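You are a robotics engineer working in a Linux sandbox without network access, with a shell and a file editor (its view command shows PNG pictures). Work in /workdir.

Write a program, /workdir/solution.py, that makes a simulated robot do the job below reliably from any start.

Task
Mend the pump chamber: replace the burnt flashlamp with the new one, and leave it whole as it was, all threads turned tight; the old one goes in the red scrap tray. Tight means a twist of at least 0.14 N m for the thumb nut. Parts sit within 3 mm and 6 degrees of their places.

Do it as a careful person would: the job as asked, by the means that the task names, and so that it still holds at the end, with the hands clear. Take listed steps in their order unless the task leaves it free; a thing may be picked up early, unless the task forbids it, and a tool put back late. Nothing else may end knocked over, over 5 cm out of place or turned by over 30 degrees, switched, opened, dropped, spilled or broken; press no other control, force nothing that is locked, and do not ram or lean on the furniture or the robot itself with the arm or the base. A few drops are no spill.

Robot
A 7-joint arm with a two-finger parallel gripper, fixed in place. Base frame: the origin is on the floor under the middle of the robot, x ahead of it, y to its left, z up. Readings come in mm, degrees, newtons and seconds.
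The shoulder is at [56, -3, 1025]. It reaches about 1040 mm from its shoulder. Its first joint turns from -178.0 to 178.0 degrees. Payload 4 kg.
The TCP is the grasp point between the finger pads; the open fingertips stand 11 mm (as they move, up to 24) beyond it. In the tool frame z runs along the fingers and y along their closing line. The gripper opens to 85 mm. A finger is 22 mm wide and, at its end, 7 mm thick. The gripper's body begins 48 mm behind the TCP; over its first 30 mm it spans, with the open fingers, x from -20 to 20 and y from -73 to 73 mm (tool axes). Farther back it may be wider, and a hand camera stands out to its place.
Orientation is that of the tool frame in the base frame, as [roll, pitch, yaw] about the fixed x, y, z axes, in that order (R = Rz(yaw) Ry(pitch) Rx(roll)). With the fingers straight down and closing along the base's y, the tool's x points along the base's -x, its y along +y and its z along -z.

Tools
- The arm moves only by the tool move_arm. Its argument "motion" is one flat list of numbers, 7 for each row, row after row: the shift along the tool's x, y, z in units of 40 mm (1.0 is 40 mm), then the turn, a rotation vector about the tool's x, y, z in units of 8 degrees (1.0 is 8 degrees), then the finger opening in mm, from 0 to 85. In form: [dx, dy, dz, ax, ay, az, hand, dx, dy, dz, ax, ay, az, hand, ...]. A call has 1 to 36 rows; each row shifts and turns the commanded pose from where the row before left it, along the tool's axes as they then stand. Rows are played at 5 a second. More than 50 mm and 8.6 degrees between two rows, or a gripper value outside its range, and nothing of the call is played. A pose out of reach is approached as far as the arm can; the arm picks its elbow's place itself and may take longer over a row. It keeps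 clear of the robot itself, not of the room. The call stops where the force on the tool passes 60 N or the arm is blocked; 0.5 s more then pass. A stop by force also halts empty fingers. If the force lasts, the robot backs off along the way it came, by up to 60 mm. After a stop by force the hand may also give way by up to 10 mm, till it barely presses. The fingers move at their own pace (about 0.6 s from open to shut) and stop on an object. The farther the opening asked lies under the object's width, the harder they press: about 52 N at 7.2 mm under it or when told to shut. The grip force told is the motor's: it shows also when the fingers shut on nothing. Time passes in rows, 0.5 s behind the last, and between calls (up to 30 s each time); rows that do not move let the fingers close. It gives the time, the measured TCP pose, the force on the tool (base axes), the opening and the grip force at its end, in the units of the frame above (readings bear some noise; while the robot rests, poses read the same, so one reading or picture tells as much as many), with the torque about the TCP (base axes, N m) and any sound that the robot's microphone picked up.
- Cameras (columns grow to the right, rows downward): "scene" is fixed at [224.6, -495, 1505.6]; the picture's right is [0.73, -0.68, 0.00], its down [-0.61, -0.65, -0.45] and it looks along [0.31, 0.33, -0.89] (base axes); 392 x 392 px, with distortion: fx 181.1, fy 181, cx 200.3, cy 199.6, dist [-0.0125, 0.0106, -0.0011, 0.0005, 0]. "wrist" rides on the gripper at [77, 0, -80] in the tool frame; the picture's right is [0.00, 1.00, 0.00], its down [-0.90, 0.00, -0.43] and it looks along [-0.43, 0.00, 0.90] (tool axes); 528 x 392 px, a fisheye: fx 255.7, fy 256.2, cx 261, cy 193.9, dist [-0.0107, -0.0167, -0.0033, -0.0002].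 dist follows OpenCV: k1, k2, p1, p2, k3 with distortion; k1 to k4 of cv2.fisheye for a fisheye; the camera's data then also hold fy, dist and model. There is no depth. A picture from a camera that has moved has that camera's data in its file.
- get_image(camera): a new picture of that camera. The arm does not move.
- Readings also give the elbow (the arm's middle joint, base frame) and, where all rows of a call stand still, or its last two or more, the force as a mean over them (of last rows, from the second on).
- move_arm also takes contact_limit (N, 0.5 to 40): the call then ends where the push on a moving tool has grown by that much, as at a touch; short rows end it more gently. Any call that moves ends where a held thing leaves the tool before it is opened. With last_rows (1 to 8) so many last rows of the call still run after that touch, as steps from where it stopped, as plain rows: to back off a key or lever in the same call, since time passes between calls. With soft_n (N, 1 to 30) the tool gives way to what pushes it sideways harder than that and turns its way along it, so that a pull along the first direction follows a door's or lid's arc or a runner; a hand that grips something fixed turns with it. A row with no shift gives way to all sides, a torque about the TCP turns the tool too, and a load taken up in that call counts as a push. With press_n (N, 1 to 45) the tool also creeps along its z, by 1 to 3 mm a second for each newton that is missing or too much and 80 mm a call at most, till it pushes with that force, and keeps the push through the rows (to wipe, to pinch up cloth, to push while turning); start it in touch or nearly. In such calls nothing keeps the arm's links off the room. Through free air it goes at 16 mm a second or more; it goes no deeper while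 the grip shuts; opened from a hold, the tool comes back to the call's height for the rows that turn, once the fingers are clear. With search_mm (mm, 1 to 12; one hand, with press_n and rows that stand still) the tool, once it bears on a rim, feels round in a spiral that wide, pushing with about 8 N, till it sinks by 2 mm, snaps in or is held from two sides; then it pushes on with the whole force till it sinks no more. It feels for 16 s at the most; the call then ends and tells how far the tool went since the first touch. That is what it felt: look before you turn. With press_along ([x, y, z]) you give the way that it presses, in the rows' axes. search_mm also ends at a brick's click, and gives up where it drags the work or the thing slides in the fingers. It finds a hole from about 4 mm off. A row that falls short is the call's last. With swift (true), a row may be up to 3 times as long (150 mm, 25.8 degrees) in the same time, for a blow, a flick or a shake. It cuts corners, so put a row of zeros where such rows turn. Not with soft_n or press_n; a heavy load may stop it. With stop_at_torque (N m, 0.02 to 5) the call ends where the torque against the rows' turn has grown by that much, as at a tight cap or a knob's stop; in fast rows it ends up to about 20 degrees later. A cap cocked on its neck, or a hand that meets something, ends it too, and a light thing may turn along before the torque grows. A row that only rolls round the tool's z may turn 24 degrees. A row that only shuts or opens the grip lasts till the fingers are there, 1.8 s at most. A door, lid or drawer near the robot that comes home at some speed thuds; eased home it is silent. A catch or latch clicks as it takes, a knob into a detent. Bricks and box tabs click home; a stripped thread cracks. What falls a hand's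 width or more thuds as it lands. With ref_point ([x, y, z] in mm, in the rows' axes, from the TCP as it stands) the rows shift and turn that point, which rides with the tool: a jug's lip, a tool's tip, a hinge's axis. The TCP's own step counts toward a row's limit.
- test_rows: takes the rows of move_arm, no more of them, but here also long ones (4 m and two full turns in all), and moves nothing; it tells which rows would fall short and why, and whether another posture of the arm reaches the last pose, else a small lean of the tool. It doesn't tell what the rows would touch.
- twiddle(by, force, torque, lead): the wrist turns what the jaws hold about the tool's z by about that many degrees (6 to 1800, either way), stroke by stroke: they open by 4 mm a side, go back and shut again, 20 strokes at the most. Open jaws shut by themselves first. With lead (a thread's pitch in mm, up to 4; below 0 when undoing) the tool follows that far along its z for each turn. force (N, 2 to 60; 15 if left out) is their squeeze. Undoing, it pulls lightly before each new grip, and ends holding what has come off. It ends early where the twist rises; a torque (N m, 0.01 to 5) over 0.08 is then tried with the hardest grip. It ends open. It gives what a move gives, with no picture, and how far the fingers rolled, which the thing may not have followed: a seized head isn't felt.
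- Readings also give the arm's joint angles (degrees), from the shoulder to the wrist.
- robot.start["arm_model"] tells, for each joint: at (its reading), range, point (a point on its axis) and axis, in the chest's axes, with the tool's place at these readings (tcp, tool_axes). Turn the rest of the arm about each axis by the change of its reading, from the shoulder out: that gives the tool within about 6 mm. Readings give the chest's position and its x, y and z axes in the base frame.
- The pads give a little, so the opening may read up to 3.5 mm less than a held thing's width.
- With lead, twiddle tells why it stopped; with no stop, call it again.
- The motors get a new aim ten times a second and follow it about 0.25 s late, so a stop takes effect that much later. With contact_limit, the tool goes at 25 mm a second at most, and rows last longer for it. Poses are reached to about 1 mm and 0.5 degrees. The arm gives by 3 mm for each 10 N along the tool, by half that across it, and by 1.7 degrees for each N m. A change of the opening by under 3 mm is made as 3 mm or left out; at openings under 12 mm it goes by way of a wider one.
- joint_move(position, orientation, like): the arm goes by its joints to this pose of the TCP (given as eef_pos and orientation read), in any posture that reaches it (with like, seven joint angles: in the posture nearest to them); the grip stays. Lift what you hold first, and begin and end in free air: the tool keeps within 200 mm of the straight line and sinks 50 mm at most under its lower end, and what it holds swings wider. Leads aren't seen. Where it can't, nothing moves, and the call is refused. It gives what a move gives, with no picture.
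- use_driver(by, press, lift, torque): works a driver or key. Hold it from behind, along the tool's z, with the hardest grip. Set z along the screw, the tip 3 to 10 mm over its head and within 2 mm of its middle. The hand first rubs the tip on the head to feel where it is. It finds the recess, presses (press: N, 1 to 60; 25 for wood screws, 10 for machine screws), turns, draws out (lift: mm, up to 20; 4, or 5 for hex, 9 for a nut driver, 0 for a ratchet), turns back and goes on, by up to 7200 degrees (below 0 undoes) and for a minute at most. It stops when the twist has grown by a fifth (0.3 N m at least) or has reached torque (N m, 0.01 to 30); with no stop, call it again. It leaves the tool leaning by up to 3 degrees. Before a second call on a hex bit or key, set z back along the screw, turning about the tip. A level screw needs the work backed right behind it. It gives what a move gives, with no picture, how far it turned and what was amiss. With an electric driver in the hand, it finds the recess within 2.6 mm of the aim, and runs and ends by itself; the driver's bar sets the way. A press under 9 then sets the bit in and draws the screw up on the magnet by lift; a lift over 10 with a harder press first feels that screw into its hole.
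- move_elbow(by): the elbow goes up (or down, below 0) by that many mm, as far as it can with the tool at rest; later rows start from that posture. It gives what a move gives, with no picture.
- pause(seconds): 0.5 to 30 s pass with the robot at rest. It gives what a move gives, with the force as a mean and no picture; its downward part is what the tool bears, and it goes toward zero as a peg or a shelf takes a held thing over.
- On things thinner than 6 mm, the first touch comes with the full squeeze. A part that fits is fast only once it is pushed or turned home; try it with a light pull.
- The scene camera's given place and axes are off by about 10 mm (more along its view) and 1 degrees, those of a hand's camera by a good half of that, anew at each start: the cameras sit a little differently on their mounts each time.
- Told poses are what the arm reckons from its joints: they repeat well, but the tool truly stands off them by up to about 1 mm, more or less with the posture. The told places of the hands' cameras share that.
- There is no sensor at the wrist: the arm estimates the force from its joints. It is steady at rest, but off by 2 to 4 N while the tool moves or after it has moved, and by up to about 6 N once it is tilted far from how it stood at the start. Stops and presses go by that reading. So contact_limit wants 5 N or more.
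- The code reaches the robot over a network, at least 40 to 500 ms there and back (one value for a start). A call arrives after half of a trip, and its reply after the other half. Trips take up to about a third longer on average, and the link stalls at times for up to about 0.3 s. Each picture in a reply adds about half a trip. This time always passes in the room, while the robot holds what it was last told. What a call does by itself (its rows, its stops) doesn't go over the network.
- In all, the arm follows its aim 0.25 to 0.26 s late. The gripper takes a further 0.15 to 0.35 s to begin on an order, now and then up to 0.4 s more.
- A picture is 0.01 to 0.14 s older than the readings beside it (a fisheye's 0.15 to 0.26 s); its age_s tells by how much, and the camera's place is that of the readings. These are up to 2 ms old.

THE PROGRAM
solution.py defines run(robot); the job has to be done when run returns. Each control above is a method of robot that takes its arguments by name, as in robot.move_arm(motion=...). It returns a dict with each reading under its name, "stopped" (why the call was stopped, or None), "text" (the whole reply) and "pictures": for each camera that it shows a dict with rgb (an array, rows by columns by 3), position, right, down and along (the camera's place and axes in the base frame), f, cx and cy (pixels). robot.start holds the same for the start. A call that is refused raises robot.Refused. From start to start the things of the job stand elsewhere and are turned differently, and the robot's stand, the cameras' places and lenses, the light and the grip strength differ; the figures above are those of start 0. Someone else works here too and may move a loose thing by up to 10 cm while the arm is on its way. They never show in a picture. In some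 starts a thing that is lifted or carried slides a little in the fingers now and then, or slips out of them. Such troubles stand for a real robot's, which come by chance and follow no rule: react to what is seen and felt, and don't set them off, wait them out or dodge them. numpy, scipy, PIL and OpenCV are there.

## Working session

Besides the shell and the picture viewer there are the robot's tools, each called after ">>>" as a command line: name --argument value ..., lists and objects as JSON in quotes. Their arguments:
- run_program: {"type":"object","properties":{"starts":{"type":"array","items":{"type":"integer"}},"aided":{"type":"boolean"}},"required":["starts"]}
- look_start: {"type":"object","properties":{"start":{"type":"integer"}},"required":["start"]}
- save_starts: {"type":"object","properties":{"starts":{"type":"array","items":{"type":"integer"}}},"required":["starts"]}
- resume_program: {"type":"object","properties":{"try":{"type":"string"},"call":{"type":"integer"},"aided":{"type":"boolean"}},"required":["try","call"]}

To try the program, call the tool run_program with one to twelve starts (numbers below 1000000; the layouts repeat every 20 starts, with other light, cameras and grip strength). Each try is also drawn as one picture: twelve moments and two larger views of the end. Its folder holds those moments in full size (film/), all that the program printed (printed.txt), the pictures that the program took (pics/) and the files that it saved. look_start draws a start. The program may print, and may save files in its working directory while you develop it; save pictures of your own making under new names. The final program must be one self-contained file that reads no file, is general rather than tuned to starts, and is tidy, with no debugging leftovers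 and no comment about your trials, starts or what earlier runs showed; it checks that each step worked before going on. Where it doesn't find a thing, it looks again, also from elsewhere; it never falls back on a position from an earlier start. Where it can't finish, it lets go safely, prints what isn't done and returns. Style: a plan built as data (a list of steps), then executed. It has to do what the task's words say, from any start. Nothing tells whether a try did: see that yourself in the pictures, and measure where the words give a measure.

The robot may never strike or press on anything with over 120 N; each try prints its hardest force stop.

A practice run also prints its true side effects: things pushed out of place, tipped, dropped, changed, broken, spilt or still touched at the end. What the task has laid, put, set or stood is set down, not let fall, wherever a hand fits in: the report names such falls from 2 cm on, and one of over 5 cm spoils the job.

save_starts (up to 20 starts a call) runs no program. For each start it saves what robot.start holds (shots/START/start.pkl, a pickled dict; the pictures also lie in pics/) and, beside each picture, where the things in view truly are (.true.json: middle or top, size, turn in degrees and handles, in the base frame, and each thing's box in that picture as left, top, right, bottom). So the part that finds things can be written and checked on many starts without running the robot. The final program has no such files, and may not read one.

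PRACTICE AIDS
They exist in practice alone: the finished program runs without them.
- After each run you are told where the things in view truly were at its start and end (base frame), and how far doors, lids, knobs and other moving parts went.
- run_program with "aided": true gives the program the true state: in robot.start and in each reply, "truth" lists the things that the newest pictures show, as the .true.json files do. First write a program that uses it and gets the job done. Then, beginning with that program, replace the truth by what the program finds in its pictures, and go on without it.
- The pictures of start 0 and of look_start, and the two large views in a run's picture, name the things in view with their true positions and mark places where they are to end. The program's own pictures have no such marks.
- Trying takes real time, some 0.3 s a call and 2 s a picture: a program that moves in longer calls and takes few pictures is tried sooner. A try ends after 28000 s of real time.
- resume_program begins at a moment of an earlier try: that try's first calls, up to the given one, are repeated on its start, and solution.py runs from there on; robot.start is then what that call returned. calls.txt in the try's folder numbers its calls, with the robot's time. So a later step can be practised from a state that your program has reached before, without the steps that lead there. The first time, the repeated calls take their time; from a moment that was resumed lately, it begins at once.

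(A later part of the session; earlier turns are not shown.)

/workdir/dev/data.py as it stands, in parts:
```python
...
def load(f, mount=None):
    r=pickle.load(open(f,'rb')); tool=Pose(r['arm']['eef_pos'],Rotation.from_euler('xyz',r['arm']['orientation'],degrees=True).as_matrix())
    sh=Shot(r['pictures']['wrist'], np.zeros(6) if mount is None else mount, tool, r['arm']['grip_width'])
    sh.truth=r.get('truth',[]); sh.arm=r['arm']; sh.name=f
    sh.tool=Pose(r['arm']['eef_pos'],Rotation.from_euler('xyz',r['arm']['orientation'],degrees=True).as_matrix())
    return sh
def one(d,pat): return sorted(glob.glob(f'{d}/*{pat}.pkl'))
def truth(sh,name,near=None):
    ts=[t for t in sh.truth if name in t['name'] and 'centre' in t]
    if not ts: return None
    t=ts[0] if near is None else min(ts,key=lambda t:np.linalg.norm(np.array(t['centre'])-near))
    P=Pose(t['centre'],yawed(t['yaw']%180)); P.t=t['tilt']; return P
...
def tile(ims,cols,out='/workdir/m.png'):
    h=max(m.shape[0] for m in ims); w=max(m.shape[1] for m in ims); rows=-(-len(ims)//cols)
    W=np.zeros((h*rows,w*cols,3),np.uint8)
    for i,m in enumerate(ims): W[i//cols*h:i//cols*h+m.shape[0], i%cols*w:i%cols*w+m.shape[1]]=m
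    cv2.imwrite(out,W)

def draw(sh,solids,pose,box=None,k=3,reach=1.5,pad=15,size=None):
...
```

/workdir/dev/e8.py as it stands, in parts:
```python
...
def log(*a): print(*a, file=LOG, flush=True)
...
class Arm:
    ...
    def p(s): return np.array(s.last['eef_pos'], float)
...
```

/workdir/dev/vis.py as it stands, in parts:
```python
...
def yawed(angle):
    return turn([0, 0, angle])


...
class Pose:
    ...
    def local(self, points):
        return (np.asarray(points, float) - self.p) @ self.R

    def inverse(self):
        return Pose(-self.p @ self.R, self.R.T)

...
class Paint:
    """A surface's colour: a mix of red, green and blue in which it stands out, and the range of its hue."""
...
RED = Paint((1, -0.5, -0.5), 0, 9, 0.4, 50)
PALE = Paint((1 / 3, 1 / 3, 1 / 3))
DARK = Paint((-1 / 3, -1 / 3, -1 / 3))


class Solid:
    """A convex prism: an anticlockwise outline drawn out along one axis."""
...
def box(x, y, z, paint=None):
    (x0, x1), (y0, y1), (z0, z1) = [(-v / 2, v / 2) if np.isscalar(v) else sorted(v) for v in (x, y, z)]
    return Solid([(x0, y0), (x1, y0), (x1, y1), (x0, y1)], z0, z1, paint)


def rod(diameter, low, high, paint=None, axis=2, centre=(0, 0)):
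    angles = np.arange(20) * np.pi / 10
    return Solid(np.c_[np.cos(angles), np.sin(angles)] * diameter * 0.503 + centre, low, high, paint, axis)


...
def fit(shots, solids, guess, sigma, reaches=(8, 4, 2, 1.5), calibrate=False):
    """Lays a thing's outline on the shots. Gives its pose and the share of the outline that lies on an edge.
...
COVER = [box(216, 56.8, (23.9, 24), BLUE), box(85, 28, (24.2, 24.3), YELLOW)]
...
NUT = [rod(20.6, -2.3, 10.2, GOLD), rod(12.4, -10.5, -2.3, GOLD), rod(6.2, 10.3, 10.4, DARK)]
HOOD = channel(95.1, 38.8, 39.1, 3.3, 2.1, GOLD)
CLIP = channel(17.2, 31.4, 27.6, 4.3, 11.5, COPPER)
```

```bash
cd /workdir && for s in 40 41; do echo "## $s"; grep "^E" runs/012_start$s/log.txt | sed -e 's/^E //' | cut -c1-60 | head -22 | paste - - ; done; python - <<'E'
import re
for s in (40,41,45):
    L=open(f'runs/012_start{s}/log.txt').read().split('\n'); out=[]
    for i,l in enumerate(L):
        if l.startswith(('undo','do','tw','base')):
            o=re.findall(r'\[([^\]]*)\]',l); y=re.search(r'\]\), ([\d.]+)',L[i+1])
            t=l.split()[0]
            out.append('%s w%s Tz%s n%s'%(t,o[1].split(',')[2],o[3].split(',')[2],y.group(1) if y else '')+(' '+l[l.index(' w ')+12:][:130]+'\n' if t.startswith('tw') else ''))
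    print(s,' | '.join(out))
E
tail -8 runs/012_start40/log.txt | cut -c1-400 | tail -6
```

```text
## 40
arrive [ 0.6  0.1 -0.1] [179.9, 0.2, -89.9]	correct [0.1 0.1 0.4] [-179.8, -0.2, -90.0]
correct [-0.   0.1  0.1] [-179.8, -0.2, -90.0]	correct [ 0.1 -0.   0.1] [179.7, -0.1, -90.0]
correct [-0.1 -0.1  0.3] [-179.6, 0.2, -90.0]	still [-0.  -0.   0.2] [-179.7, 0.2, -90.0]
still [-0.  -0.   0.2] [-179.7, 0.2, -90.0]	down [ 0.1  0.2 -2.4] [-179.7, 0.2, -90.0]
down [-0.1 -1.1 -3.9] [-179.7, 0.2, -90.0]	down [-0.6 -0.3 -6.3] [-179.7, 0.2, -90.0]
down [-0.8 -0.5 -7.9] [-179.7, 0.2, -90.0]	arrive [ 0.6 -0.4 -0.3] [-179.7, 0.3, -90.0]
correct [-0.6  0.5  0. ] [179.6, -0.1, -90.0]	correct [ 0.5  0.2 -0.5] [-179.9, -0.2, -90.0]
correct [ 0.   0.3 -0.1] [-179.9, -0.2, -90.0]	correct [-0.5 -0.9 -0.1] [-179.7, 0.2, -90.0]
still [-0.5 -0.9 -0.1] [-179.7, 0.2, -90.0]	still [-0.5 -0.9 -0.1] [-179.7, 0.2, -90.0]
down [-0.4 -1.1 -1.2] [-179.7, 0.2, -90.0]	down [-0.4 -1.  -3.2] [-179.8, 0.2, -90.0]
down [-0.2 -1.1 -5.6] [-179.8, 0.2, -90.0]	down [-0.1 -0.9 -7.6] [-179.7, 0.2, -90.0]
## 41
arrive [-0.4 -0.1  0. ] [-179.9, 0.0, -90.1]	correct [-0.5 -0.1 -0.2] [180.0, 0.0, -90.1]
correct [0.6 0.3 0.2] [180.0, 0.0, -90.1]	correct [-0.5 -0.1  0.1] [180.0, 0.0, -90.1]
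correct [0.6 0.5 0.4] [180.0, 0.0, -89.6]	still [0.6 0.4 0.5] [-179.9, 0.0, -89.6]
still [0.5 0.4 0.5] [180.0, 0.0, -89.6]	down [ 0.9  0.1 -2. ] [180.0, 0.0, -89.6]
down [ 0.4  0.6 -4.1] [180.0, 0.0, -89.6]	down [ 0.4  0.4 -6.3] [180.0, 0.0, -89.6]
down [ 0.6  0.5 -8.1] [180.0, 0.0, -89.6]	arrive [ 0.2 -0.6 -0.5] [180.0, 0.0, -90.1]
correct [ 0.5 -0.4  0.9] [180.0, 0.0, -90.1]	correct [ 0.   0.3 -0.1] [180.0, 0.0, -90.1]
correct [ 0.1  0.2 -0.6] [179.9, 0.2, -89.8]	correct [0.2 0.2 0.5] [179.9, 0.2, -89.7]
still [0.2 0.3 0.4] [179.9, 0.2, -89.7]	still [0.2 0.3 0.4] [179.9, 0.2, -89.7]
down [ 0.2  0.3 -2.1] [179.9, 0.2, -89.7]	down [ 0.1  0.2 -3.8] [179.9, 0.2, -89.7]
down [ 0.   0.2 -5.5] [179.9, 0.2, -89.7]	down [ 0.2  0.1 -7.5] [179.9, 0.2, -89.7]
40 base w -90.2 Tz 0.02 n | undo w -86.4 Tz -0.13 n94.0 | undo w -82.4 Tz -0.12 n98.0 | undo w -78.3 Tz 0.02 n102.0 | undo w -74.2 Tz 0.03 n106.0 | undo w -70.1 Tz -0.03 n110.0 | undo w -66.2 Tz -0.09 n114.0 | undo w -62.3 Tz -0.04 n118.0 | undo w -58.4 Tz 0.03 n122.0 | undo w -54.3 Tz -0.06 n126.0 | undo w -50.3 Tz -0.1 n130.0 | do w -54.0 Tz 0.0 n126.0 | do w -58.1 Tz 0.0 n122.0 | do w -62.1 Tz -0.1 n118.0 | do w -66.1 Tz -0.17 n114.0 | do w -70.1 Tz -0.13 n110.0 | do w -74.1 Tz 0.1 n106.0 | do w -77.9 Tz 0.05 n102.0 | do w -82.0 Tz 0.23 n98.0 | do w -85.9 Tz 0.23 n94.0 | do w -90.1 Tz 0.21 n90.0 | do w -94.0 Tz 0.17 n87.0 | do w -97.8 Tz 0.26 n84.0 | do w -102.0 Tz 0.01 n84.0 | do w -106.1 Tz -0.06 n84.0 | undo w 0.3 Tz -0.01 n0.0 | tw0.14 w -96.0 Tz 0.01 n92.0 the twist at the wrist rose to the torque asked for ['fingers rolled: 73.0', 'strokes: 3']
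 | tw0.20 w -111.5 Tz 0.13 n83.0 the twist at the wrist rose to the torque asked for ['fingers rolled: 2.0', 'strokes: 2']
 | tw0.25 w -116.4 Tz 0.0 n78.0 the twist at the wrist rose to the torque asked for ['fingers rolled: 2.0', 'strokes: 2']
 | tw0.30 w -127.2 Tz -0.28 n73.0 the twist at the wrist rose to the torque asked for ['fingers rolled: 2.0', 'strokes: 2']
 | tw0.40 w -73.3 Tz 0.02 n70.0 the twist at the wrist rose to the torque asked for ['fingers rolled: 136.0', 'strokes: 3']
 | tw0.50 w -114.9 Tz 0.09 n67.0 it turns too hard, or the strokes slip, at about 0.46 N m ['fingers rolled: 204.0', 'strokes: 4']
 | tw0.70 w -114.9 Tz 0.0 n64.0  ['fingers rolled: 360.0', 'strokes: 5']
 | tw1.00 w -114.6 Tz -0.06 n62.0  ['fingers rolled: 360.0', 'strokes: 3']

41 base w -89.9 Tz 0.06 n | undo w -86.0 Tz 0.03 n94.0 | undo w -82.0 Tz 0.04 n98.0 | undo w -77.9 Tz 0.12 n102.0 | undo w -73.9 Tz -0.06 n106.0 | undo w -70.2 Tz -0.01 n110.0 | undo w -66.2 Tz 0.02 n114.0 | undo w -62.2 Tz -0.01 n118.0 | undo w -58.1 Tz -0.11 n122.0 | undo w -54.0 Tz 0.17 n126.0 | undo w -50.0 Tz -0.02 n130.0 | do w -53.9 Tz 0.08 n126.0 | do w -57.8 Tz -0.08 n122.0 | do w -61.9 Tz 0.03 n118.0 | do w -66.0 Tz -0.08 n114.0 | do w -69.8 Tz -0.12 n110.0 | do w -73.8 Tz 0.08 n106.0 | do w -78.2 Tz 0.02 n102.0 | do w -81.9 Tz 0.03 n98.0 | do w -85.7 Tz 0.16 n94.0 | do w -89.8 Tz 0.02 n90.0 | do w -93.7 Tz 0.23 n86.0 | do w -97.7 Tz 0.13 n84.0 | do w -101.7 Tz 0.14 n84.0 | do w -105.7 Tz 0.11 n84.0 | undo w -0.1 Tz 0.06 n0.0 | tw0.14 w -35.3 Tz -0.21 n88.0 the twist at the wrist rose to the torque asked for ['fingers rolled: 91.0', 'strokes: 3']
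 | tw0.20 w -52.3 Tz -0.04 n83.0 the twist at the wrist rose to the torque asked for ['fingers rolled: 2.0', 'strokes: 2']
 | tw0.25 w -55.8 Tz 0.13 n79.0 the twist at the wrist rose to the torque asked for ['fingers rolled: 1.0', 'strokes: 2']
 | tw0.30 w -64.1 Tz 0.11 n73.0 the twist at the wrist rose to the torque asked for ['fingers rolled: 2.0', 'strokes: 2']
 | tw0.40 w -62.4 Tz 0.1 n67.0  ['fingers rolled: 360.0', 'strokes: 4']
 | tw0.50 w -61.7 Tz 0.09 n64.0  ['fingers rolled: 360.0', 'strokes: 4']
 | tw0.70 w -60.7 Tz -0.1 n61.0  ['fingers rolled: 360.0', 'strokes: 4']
 | tw1.00 w -75.3 Tz 0.01 n59.0 it turns too hard, or the strokes slip, at about 0.49 N m ['fingers rolled: 159.0', 'strokes: 4']

45 base w -90.0 Tz -0.05 n | undo w -85.8 Tz -0.12 n94.0 | undo w -81.9 Tz -0.04 n98.0 | undo w -77.9 Tz -0.1 n102.0 | undo w -73.8 Tz -0.11 n106.0 | undo w -69.8 Tz -0.11 n110.0 | undo w -65.8 Tz -0.12 n114.0 | undo w -61.7 Tz -0.16 n118.0 | undo w -58.0 Tz -0.08 n122.0 | undo w -54.1 Tz -0.09 n126.0 | undo w -50.1 Tz -0.13 n130.0 | do w -53.8 Tz -0.1 n126.0 | do w -57.8 Tz 0.0 n122.0 | do w -61.8 Tz -0.24 n118.0 | do w -65.9 Tz -0.03 n114.0 | do w -69.8 Tz -0.11 n110.0 | do w -73.7 Tz 0.04 n106.0 | do w -77.6 Tz 0.06 n102.0 | do w -81.6 Tz -0.12 n98.0 | do w -85.8 Tz -0.27 n94.0 | do w -89.8 Tz -0.09 n90.0 | do w -93.6 Tz -0.15 n87.0 | do w -97.7 Tz -0.02 n83.0 | do w -101.5 Tz -0.05 n80.0 | do w -105.8 Tz 0.03 n80.0 | undo w 0.1 Tz -0.21 n0.0 | tw0.14 w -95.9 Tz -0.2 n86.0 the twist at the wrist rose to the torque asked for ['fingers rolled: 72.0', 'strokes: 3']
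 | tw0.20 w -108.6 Tz -0.02 n84.0 the twist at the wrist rose to the torque asked for ['fingers rolled: 2.0', 'strokes: 2']
 | tw0.25 w -117.1 Tz -0.1 n78.0 the twist at the wrist rose to the torque asked for ['fingers rolled: 1.0', 'strokes: 2']
 | tw0.30 w -126.1 Tz -0.17 n70.0 the twist at the wrist rose to the torque asked for ['fingers rolled: 1.0', 'strokes: 2']
 | tw0.40 w -131.6 Tz -0.18 n68.0 the twist at the wrist rose to the torque asked for ['fingers rolled: 2.0', 'strokes: 2']
 | tw0.50 w -130.3 Tz -0.1 n63.0  ['fingers rolled: 360.0', 'strokes: 3']
 | tw0.70 w -129.3 Tz -0.22 n59.0  ['fingers rolled: 360.0', 'strokes: 3']
 | tw1.00 w -128.0 Tz -0.26 n57.0  ['fingers rolled: 360.0', 'strokes: 3']

tw0.70 288.6 [560.2, 88.4, 1000.4] [-180.0, 1.0, -114.9] F [-1.0, 0.4, -0.8] T [-0.27, -0.17, 0.0] w 32.4 0.0  ['fingers rolled: 360.0', 'strokes: 5']
      nut (array([560.,  89., 984.]), 64.0, 0)
tw1.00 320.9 [559.9, 88.4, 999.7] [-179.6, 1.3, -114.6] F [0.3, -1.2, -0.8] T [-0.01, 0.0, -0.06] w 32.4 0.1  ['fingers rolled: 360.0', 'strokes: 3']
      nut (array([560.,  89., 984.]), 62.0, 0)
shift 322.9 [560.7, 88.7, 1039.9] [-179.6, 1.3, -114.6] F [1.1, -1.5, -0.1] T [0.04, 0.13, -0.1] w 40.5 0.0  
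would fall short: row 2 (row 2: joint 4 at its end (1 is at the shoulder); short by 221.0 mm and 0.0 degrees; no clear posture reaches the last pose from here)
```

```bash
cd /workdir
cd dev && python - <<'E'
s=open('vis.py').read()
s=s.replace("DARK = Paint((-1 / 3, -1 / 3, -1 / 3))","DARK = Paint((-1 / 3, -1 / 3, -1 / 3))\nGLASS = Paint((-1.4, 0.1, 1.6))\nSTEEL = Paint((1.5, 0, -1.5))\nSOOT = Paint((-0.6, 0, 0))")
s+='''NEW_LAMP = [rod(10, -55, 55, GLASS, 0), rod(12, -77, -55, STEEL, 0), rod(12, 55, 77, STEEL, 0)]
OLD_LAMP = [rod(10, -55, 55, SOOT, 0), rod(12, -77, -55, SOOT, 0), rod(12, 55, 77, SOOT, 0)]
TRAY = [box(199, 89, 22, RED)]
'''
open('vis.py','w').write(s)
E
cat > t4.py <<'E'
from data import *
import sys
M=pickle.load(open('cal.pkl','rb'))
FLIP=np.diag([-1.,1,-1])
K={'nut':(NUT,'nut',10.5),'cover':(COVER,'cover',24),'hood':(HOOD,'hood',20),'clip':(CLIP,'clip',14),'new':(NEW_LAMP,'new flash',6),'old':(OLD_LAMP,'burnt',6)}
def step(A,B):
    D=A.inverse()@B; return np.r_[D.p,Rotation.from_matrix(D.R).as_rotvec(degrees=True)]
ims=[]
for kind,(mod,tn,hh) in K.items():
    rows={}; ys={}
    for s in range(40,52):
        mount,P=M[s]; d=f'../runs/011_start{s}'
        for f in one(d,f'_{kind}*_grip'):
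            sh=load(f,mount); T=truth(sh,tn,sh.tool.p); n=int(os.path.basename(f)[:3])
            if np.linalg.norm(T.p-sh.tool.p)>30 or (kind=='nut' and n<30): continue
            z=T.p[2] if kind!='nut' else (910.5 if T.p[2]<910.5 else 911.5)
            G=Pose([sh.tool.p[0],sh.tool.p[1],z+P.p[2]-950],yawed(sh.tool.yaw+180))
            Q,q=fit([sh],mod,G,[3,1,0.2,0,0,0 if kind=='nut' else 0.1],(6,3,2,1.5)); H=sh.tool.inverse()@Q
            rows.setdefault('grip',[]).append(np.r_[step(G,Q),q]); ys.setdefault(s,[]).append(round(H.p[1],2))
            rows.setdefault('vs truth',[]).append(np.r_[T.local(Q.p-P.p+P.p.round(-1)),0,0,0,0])
            for k,st in ((1,'lift'),(2,'hover'),(3,'entry')):
                g=glob.glob(f'{d}/{n+k:03d}_{kind}*_{st}.pkl')
                if not g: continue
                s2=load(g[0],mount); G2=s2.tool@H
                Q2,q2=fit([s2],mod,G2,[1,0.2,3,0,3,0],(10,5,2,1.5)); e=step(G2,Q2)
                if np.abs(e).max()>2 or q2<0.45: print('  odd',g[0][-28:],e.round(1),round(q2,2)); ims.append(draw(s2,mod,Q2,size=380))
                else: rows.setdefault(st,[]).append(np.r_[e,q2])
    for st,a in rows.items(): a=np.array(a); print(kind,st,len(a),'mean',a.mean(0).round(2),'sd',a.std(0).round(2),'minq',a[:,6].min().round(2))
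    print('  y',[np.mean(v).round(2).item() for v in ys.values()])
if ims: tile(ims[:15],5)
E
python t4.py
```

```text
Traceback (most recent call last):
  File "/workdir/dev/t4.py", line 18, in <module>
    Q,q=fit([sh],mod,G,[3,1,0.2,0,0,0 if kind=='nut' else 0.1],(6,3,2,1.5)); H=sh.tool.inverse()@Q
        ~~~^^^^^^^^^^^^^^^^^^^^^^^^^^^^^^^^^^^^^^^^^^^^^^^^^^^^^^^^^^^^^^^^
  File "/workdir/dev/vis.py", line 274, in fit
    matches = [(shot, match_edges(shot, solids, guess.nudged(state[:6]), reach)) for shot in shots]
                      ~~~~~~~~~~~^^^^^^^^^^^^^^^^^^^^^^^^^^^^^^^^^^^^^^^^^^^^^^
  File "/workdir/dev/vis.py", line 229, in match_edges
    for points, pixels, normals, paint in outline(shot, solids, pose):
                                          ~~~~~~~^^^^^^^^^^^^^^^^^^^^
  File "/workdir/dev/vis.py", line 207, in outline
    points, along, outward = solid.rim(eye, spacing)
                             ~~~~~~~~~^^^^^^^^^^^^^^
  File "/workdir/dev/vis.py", line 170, in rim
    return np.vstack(points), np.array(along), np.array(outward)
           ~~~~~~~~~^^^^^^^^
ValueError: need at least one array to concatenate
```

```bash
cd /workdir && ls && ls dev && cat dev/vis.py
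```

```text
all_scene.png
all_wrist.png
dev
m.png
m2.png
pics
runs
shots
solution.py
start0
a1.py
base.py
cal.pkl
data.py
e1.py
e2.py
e3.py
e4.py
e5.py
e6.py
e7.py
e8.py
mont.py
t1.py
t2.py
t3.py
t4.py
vis.py
import cv2
import numpy as np
from scipy.spatial.transform import Rotation


def turn(vector):
    """The matrix of a rotation vector given in degrees."""
    return Rotation.from_rotvec(np.asarray(vector, float), degrees=True).as_matrix()


def yawed(angle):
    return turn([0, 0, angle])


def ramp(value, low, high):
    return np.clip((value - low) / (high - low), 0, 1)


class Pose:
    def __init__(self, position, axes=np.eye(3)):
        self.p, self.R = np.array(position, float), np.array(axes, float)

    def __matmul__(self, other):
        return Pose(self.place(other.p), self.R @ other.R)

    def place(self, points):
        return np.asarray(points, float) @ self.R.T + self.p

    def local(self, points):
        return (np.asarray(points, float) - self.p) @ self.R

    def inverse(self):
        return Pose(-self.p @ self.R, self.R.T)

    def nudged(self, step):
        """This pose after a shift (mm) and a turn (degrees) along its own axes."""
        return self @ Pose(step[:3], turn(step[3:]))

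    @property
    def yaw(self):
        return np.degrees(np.arctan2(self.R[1, 0], self.R[0, 0]))

    @property
    def tilt(self):
        return np.degrees(np.arccos(np.clip(abs(self.R[2, 2]), 0, 1)))


def hue_mask(rgb, hue, spread, saturation, value):
    """How surely (0 to 1) each colour is of the given hue and at least so strong and bright."""
    hsv = cv2.cvtColor(np.asarray(rgb, np.float32).reshape(-1, 1, 3), cv2.COLOR_RGB2HSV).reshape(rgb.shape)
    off = np.abs((hsv[..., 0] - hue + 180) % 360 - 180)
    return (ramp(off, spread + 4, spread) * ramp(hsv[..., 1], saturation - 0.1, saturation)
            * ramp(hsv[..., 2], 0.7 * value, value))


class Shot:
    """A white-balanced picture of the hand camera with its geometry."""

    def __init__(self, picture, mount, tool, opening):
        rgb = picture["rgb"].astype(np.float32)
        pixels = rgb[::4, ::4].reshape(-1, 3)
        pixels = pixels[(pixels.min(1) > 30) & (pixels.max(1) < 240)]
        gain = np.ones(3)
        for limit in (0.4, 0.25, 0.15):
            scaled = pixels * gain
            grey = scaled[np.ptp(scaled, axis=1) < limit * scaled.max(1)].mean(0)
            gain *= grey.mean() / grey
        self.rgb = (rgb * gain).astype(np.float32)
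        axes = np.column_stack([picture["right"], picture["down"], picture["along"]])
        self.told = Pose(picture["position"], Rotation.from_matrix(axes).as_matrix())
        self.mount, self.tool, self.fingers = mount, tool, finger_solids(opening)
        self.focal = np.array([picture["f"], picture["fy"]], float)
        self.centre = np.array([picture["cx"], picture["cy"]], float)
        self.dist = np.array(picture["dist"], float)

    @property
    def camera(self):
        return self.told.nudged(self.mount)

    def bend(self, angle):
        return angle * np.polyval(np.r_[self.dist[::-1], 1], angle ** 2)

    def project(self, points, camera=None):
        q = (camera or self.camera).local(points)
        radius = np.hypot(q[..., 0], q[..., 1]) + 1e-9
        scale = self.bend(np.minimum(np.arctan2(radius, q[..., 2]), 1.5)) / radius
        return q[..., :2] * scale[..., None] * self.focal + self.centre

    def on_plane(self, pixels, height):
        """Where the rays of these pixels meet a level plane."""
        q = (np.asarray(pixels, float) - self.centre) / self.focal
        radius = np.linalg.norm(q, axis=-1, keepdims=True) + 1e-9
        angles = np.linspace(0, 1.4, 300)
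        angle = np.interp(radius, self.bend(angles), angles)
        camera = self.camera
        rays = np.concatenate([q / radius * np.sin(angle), np.cos(angle)], -1) @ camera.R.T
        return camera.p + rays * (height - camera.p[2]) / np.minimum(rays[..., 2:], -1e-3)

    def inside(self, pixels, margin=3):
        rows, columns = self.rgb.shape[:2]
        return ((pixels[..., 0] > margin) & (pixels[..., 0] < columns - 1 - margin) & (pixels[..., 1] > margin)
                & (pixels[..., 1] < rows - 1 - margin)
                & (np.linalg.norm(pixels - self.centre, axis=-1) < columns / 2 - 6 - margin))

    def sample(self, pixels):
        pixels = pixels.astype(np.float32)
        return cv2.remap(self.rgb, pixels[..., 0], pixels[..., 1], cv2.INTER_CUBIC, borderMode=cv2.BORDER_REPLICATE)


class Paint:
    """A surface's colour: a mix of red, green and blue in which it stands out, and the range of its hue."""

    def __init__(self, mix, *shade):
        self.mix, self.shade = np.array(mix, np.float32), shade

    def mask(self, rgb):
        return hue_mask(rgb, *self.shade)


BLUE = Paint((-1, 0, 1), 214, 14, 0.35, 22)
YELLOW = Paint((0.5, 0.5, -1), 52, 14, 0.25, 60)
GOLD = Paint((0.5, 0.5, -1), 45, 13, 0.3, 25)
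COPPER = Paint((1, -0.3, -0.7), 21, 9, 0.4, 30)
RED = Paint((1, -0.5, -0.5), 0, 9, 0.4, 50)
PALE = Paint((1 / 3, 1 / 3, 1 / 3))
DARK = Paint((-1 / 3, -1 / 3, -1 / 3))
GLASS = Paint((-1.4, 0.1, 1.6))
STEEL = Paint((1.5, 0, -1.5))
SOOT = Paint((-0.6, 0, 0))


class Solid:
    """A convex prism: an anticlockwise outline drawn out along one axis."""

    def __init__(self, outline, low, high, paint=None, axis=2):
        outline = np.array(outline, float)
        n = len(outline)
        side = np.roll(outline, -1, 0) - outline
        side = np.c_[side[:, 1], -side[:, 0], np.zeros(n)] / np.linalg.norm(side, axis=1, keepdims=True)
        points = np.vstack([np.c_[outline, np.full(n, z)] for z in (low, high)])
        self.points = np.roll(points, axis + 1, 1)
        self.normals = np.roll(np.vstack([side, [0, 0, -1], [0, 0, 1]]), axis + 1, 1)
        self.offsets = (self.points @ self.normals.T).max(0)
        self.edges = np.array([edge for i in range(n) for edge in (
            (i, (i + 1) % n, i, n), (n + i, n + (i + 1) % n, i, n + 1), (i, n + i, (i - 1) % n, i))])
        self.paint = paint

    def entry(self, eye, points):
        """At what share of the way from the eye to each point its ray enters the solid (inf: never)."""
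        speed = (points - eye) @ self.normals.T
        share = (self.offsets - self.normals @ eye) / np.where(np.abs(speed) < 1e-9, 1e-9, speed)
        enter = np.where(speed < 0, share, 0).max(-1)
        return np.where(enter < np.where(speed >= 0, share, np.inf).min(-1), enter, np.inf)

    def rim(self, eye, spacing):
        """Points on the outline that the eye sees, with the directions along it and out of it."""
        facing = self.normals @ eye > self.offsets
        points, along, outward = [], [], []
        for a, b, one, other in self.edges[facing[self.edges[:, 2]] != facing[self.edges[:, 3]]]:
            edge = self.points[b] - self.points[a]
            length = np.linalg.norm(edge)
            if length < 1:
                continue
            n = max(1, int(length / spacing))
            out = np.cross(edge, self.points[a] - eye)
            out *= np.sign(out @ (self.normals[one] + self.normals[other])) / np.linalg.norm(out)
            points.append(self.points[a] + edge * ((np.arange(n) + 0.5) / n)[:, None])
            along += [edge / length] * n
            outward += [out] * n
        return np.vstack(points), np.array(along), np.array(outward)


def box(x, y, z, paint=None):
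    (x0, x1), (y0, y1), (z0, z1) = [(-v / 2, v / 2) if np.isscalar(v) else sorted(v) for v in (x, y, z)]
    return Solid([(x0, y0), (x1, y0), (x1, y1), (x0, y1)], z0, z1, paint)


def rod(diameter, low, high, paint=None, axis=2, centre=(0, 0)):
    angles = np.arange(20) * np.pi / 10
    return Solid(np.c_[np.cos(angles), np.sin(angles)] * diameter * 0.503 + centre, low, high, paint, axis)


def channel(length, width, height, wall, roof, paint):
    return [box(length, width, (height / 2 - roof, height / 2), paint)] + [
        box(length, (s * width / 2, s * (width / 2 - wall)), height, paint) for s in (-1, 1)]


def fingertip(opening):
    """How far the fingertips stand beyond the TCP."""
    return np.interp(opening, [20, 40, 57, 72, 85], [24, 22.5, 19.7, 16, 11])


def finger_solids(opening):
    tip, half = fingertip(opening), opening / 2
    return [box(70, 90, (-90, -50))] + [solid for s in (-1, 1) for solid in (
        box(24, (s * (half + 1.5), s * (half + 13)), (tip - 40, tip + 1)),
        box(40, (s * (half + 1.5), s * 75), (-70, tip - 34)))]


def outline(shot, solids, pose, spacing=2.5):
    """The points of a thing's outline that a shot shows: in the thing's axes, in pixels, their normals, paints."""
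    eye = pose.local(shot.camera.p)
    found = []
    for solid in solids:
        if solid.paint is None:
            continue
        points, along, outward = solid.rim(eye, spacing)
        seen = np.ones(len(points), bool)
        for other in solids:
            if other is not solid:
                entry = other.entry(eye, points + outward * 0.6)
                seen &= np.isinf(entry) if other.paint is solid.paint else entry > 0.99
        for finger in shot.fingers:
            seen &= finger.entry(shot.tool.local(shot.camera.p), shot.tool.local(pose.place(points))) > 1
        pixels, ahead, beside = [shot.project(pose.place(points + d * 0.5)) for d in (0, along, outward)]
        normals = (ahead - pixels) @ [[0, 1], [-1, 0]]
        normals *= np.sign((normals * (beside - pixels)).sum(1, keepdims=True))
        normals /= np.linalg.norm(normals, axis=1, keepdims=True) + 1e-9
        seen &= shot.inside(pixels)
        if seen.any():
            found.append((points[seen], pixels[seen], normals[seen], solid.paint))
    return found


def match_edges(shot, solids, pose, reach):
    """Seeks the colour edge within reach (pixels) of each outline point."""
    steps = np.arange(-reach - 2.5, reach + 2.6, 0.5)
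    matches = []
    for points, pixels, normals, paint in outline(shot, solids, pose):
        line = pixels[:, None] + steps[:, None] * normals[:, None]
        colours = np.mean([shot.sample(line + k * normals[:, None, ::-1] * [1, -1]) for k in (-1, 0, 1)], 0)
        level = colours @ paint.mix
        fall = np.maximum(level[:, 3:-5] + level[:, 2:-6] - level[:, 5:-3] - level[:, 6:-2], 0) / 2
        score = fall[:, 1:-1] * (fall[:, 1:-1] >= np.maximum(fall[:, :-2], fall[:, 2:]))
        if paint.shade:
            mask = paint.mask(colours)
            score = score * mask[:, 1:-9] * (1 - 0.9 * mask[:, 10:])
        best = np.argmax(np.minimum(score, 25 + 0.2 * score) * np.exp(-(steps[5:-5] / reach) ** 2), 1)
        rows = np.arange(len(best))
        before, peak, after = [fall[rows, best + k] for k in range(3)]
        offset = steps[best + 5] + np.clip(0.25 * (after - before) / np.maximum(2 * peak - before - after, 1e-3), -1, 1)
        matches.append((points, pixels + offset[:, None] * normals, normals, ramp(score[rows, best], 4, 20)))
    return [np.concatenate(column) for column in zip(*matches)]


def settle(residuals, state, sigma, weights, scale):
    """Robust least squares; sigma holds how far each unknown is expected to lie from zero."""
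    state = state.copy()
    free = np.flatnonzero(sigma)
    for _ in range(4):
        error = residuals(state)
        slopes = np.column_stack([residuals(state + 0.02 * np.eye(len(state))[i]) - error for i in free]) / 0.02
        weighted = slopes.T * weights / (1 + (error / scale) ** 2) ** 2
        prior = 1 / sigma[free] ** 2
        state[free] -= np.linalg.solve(weighted @ slopes + np.diag(prior), weighted @ error + prior * state[free])
    return state


def fit(shots, solids, guess, sigma, reaches=(8, 4, 2, 1.5), calibrate=False):
    """Lays a thing's outline on the shots. Gives its pose and the share of the outline that lies on an edge.

    With calibrate, the camera's seat on its mount is fitted too.
    """
    mount = shots[0].mount
    state = np.r_[np.zeros(6), mount]
    sigma = np.r_[sigma, np.multiply([6, 6, 6, 1, 1, 1], calibrate)]

    def residuals(state):
        pose = guess.nudged(state[:6])
        return np.concatenate([((shot.project(pose.place(points), shot.told.nudged(state[6:])) - pixels)
                                * normals).sum(1) for shot, (points, pixels, normals, _) in matches])

    for reach in reaches:
        matches = [(shot, match_edges(shot, solids, guess.nudged(state[:6]), reach)) for shot in shots]
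        matches = [(shot, match) for shot, match in matches if match]
        if not matches:
            return guess, 0.0
        weights = np.concatenate([match[3] for _, match in matches])
        state = settle(residuals, state, sigma, weights, 0.8 * reach)
        mount[:] = state[6:]
    return guess.nudged(state[:6]), float(np.mean((weights > 0.2) & (np.abs(residuals(state)) < 1.2)))


COVER = [box(216, 56.8, (23.9, 24), BLUE), box(85, 28, (24.2, 24.3), YELLOW)]
NUTS_ON = [rod(22, 24, 45, centre=(s * 99, 0)) for s in (-1, 1)]
NUT = [rod(20.6, -2.3, 10.2, GOLD), rod(12.4, -10.5, -2.3, GOLD), rod(6.2, 10.3, 10.4, DARK)]
HOOD = channel(95.1, 38.8, 39.1, 3.3, 2.1, GOLD)
CLIP = channel(17.2, 31.4, 27.6, 4.3, 11.5, COPPER)
NEW_LAMP = [rod(10, -55, 55, GLASS, 0), rod(12, -77, -55, STEEL, 0), rod(12, 55, 77, STEEL, 0)]
OLD_LAMP = [rod(10, -55, 55, SOOT, 0), rod(12, -77, -55, SOOT, 0), rod(12, 55, 77, SOOT, 0)]
TRAY = [box(199, 89, 22, RED)]
```

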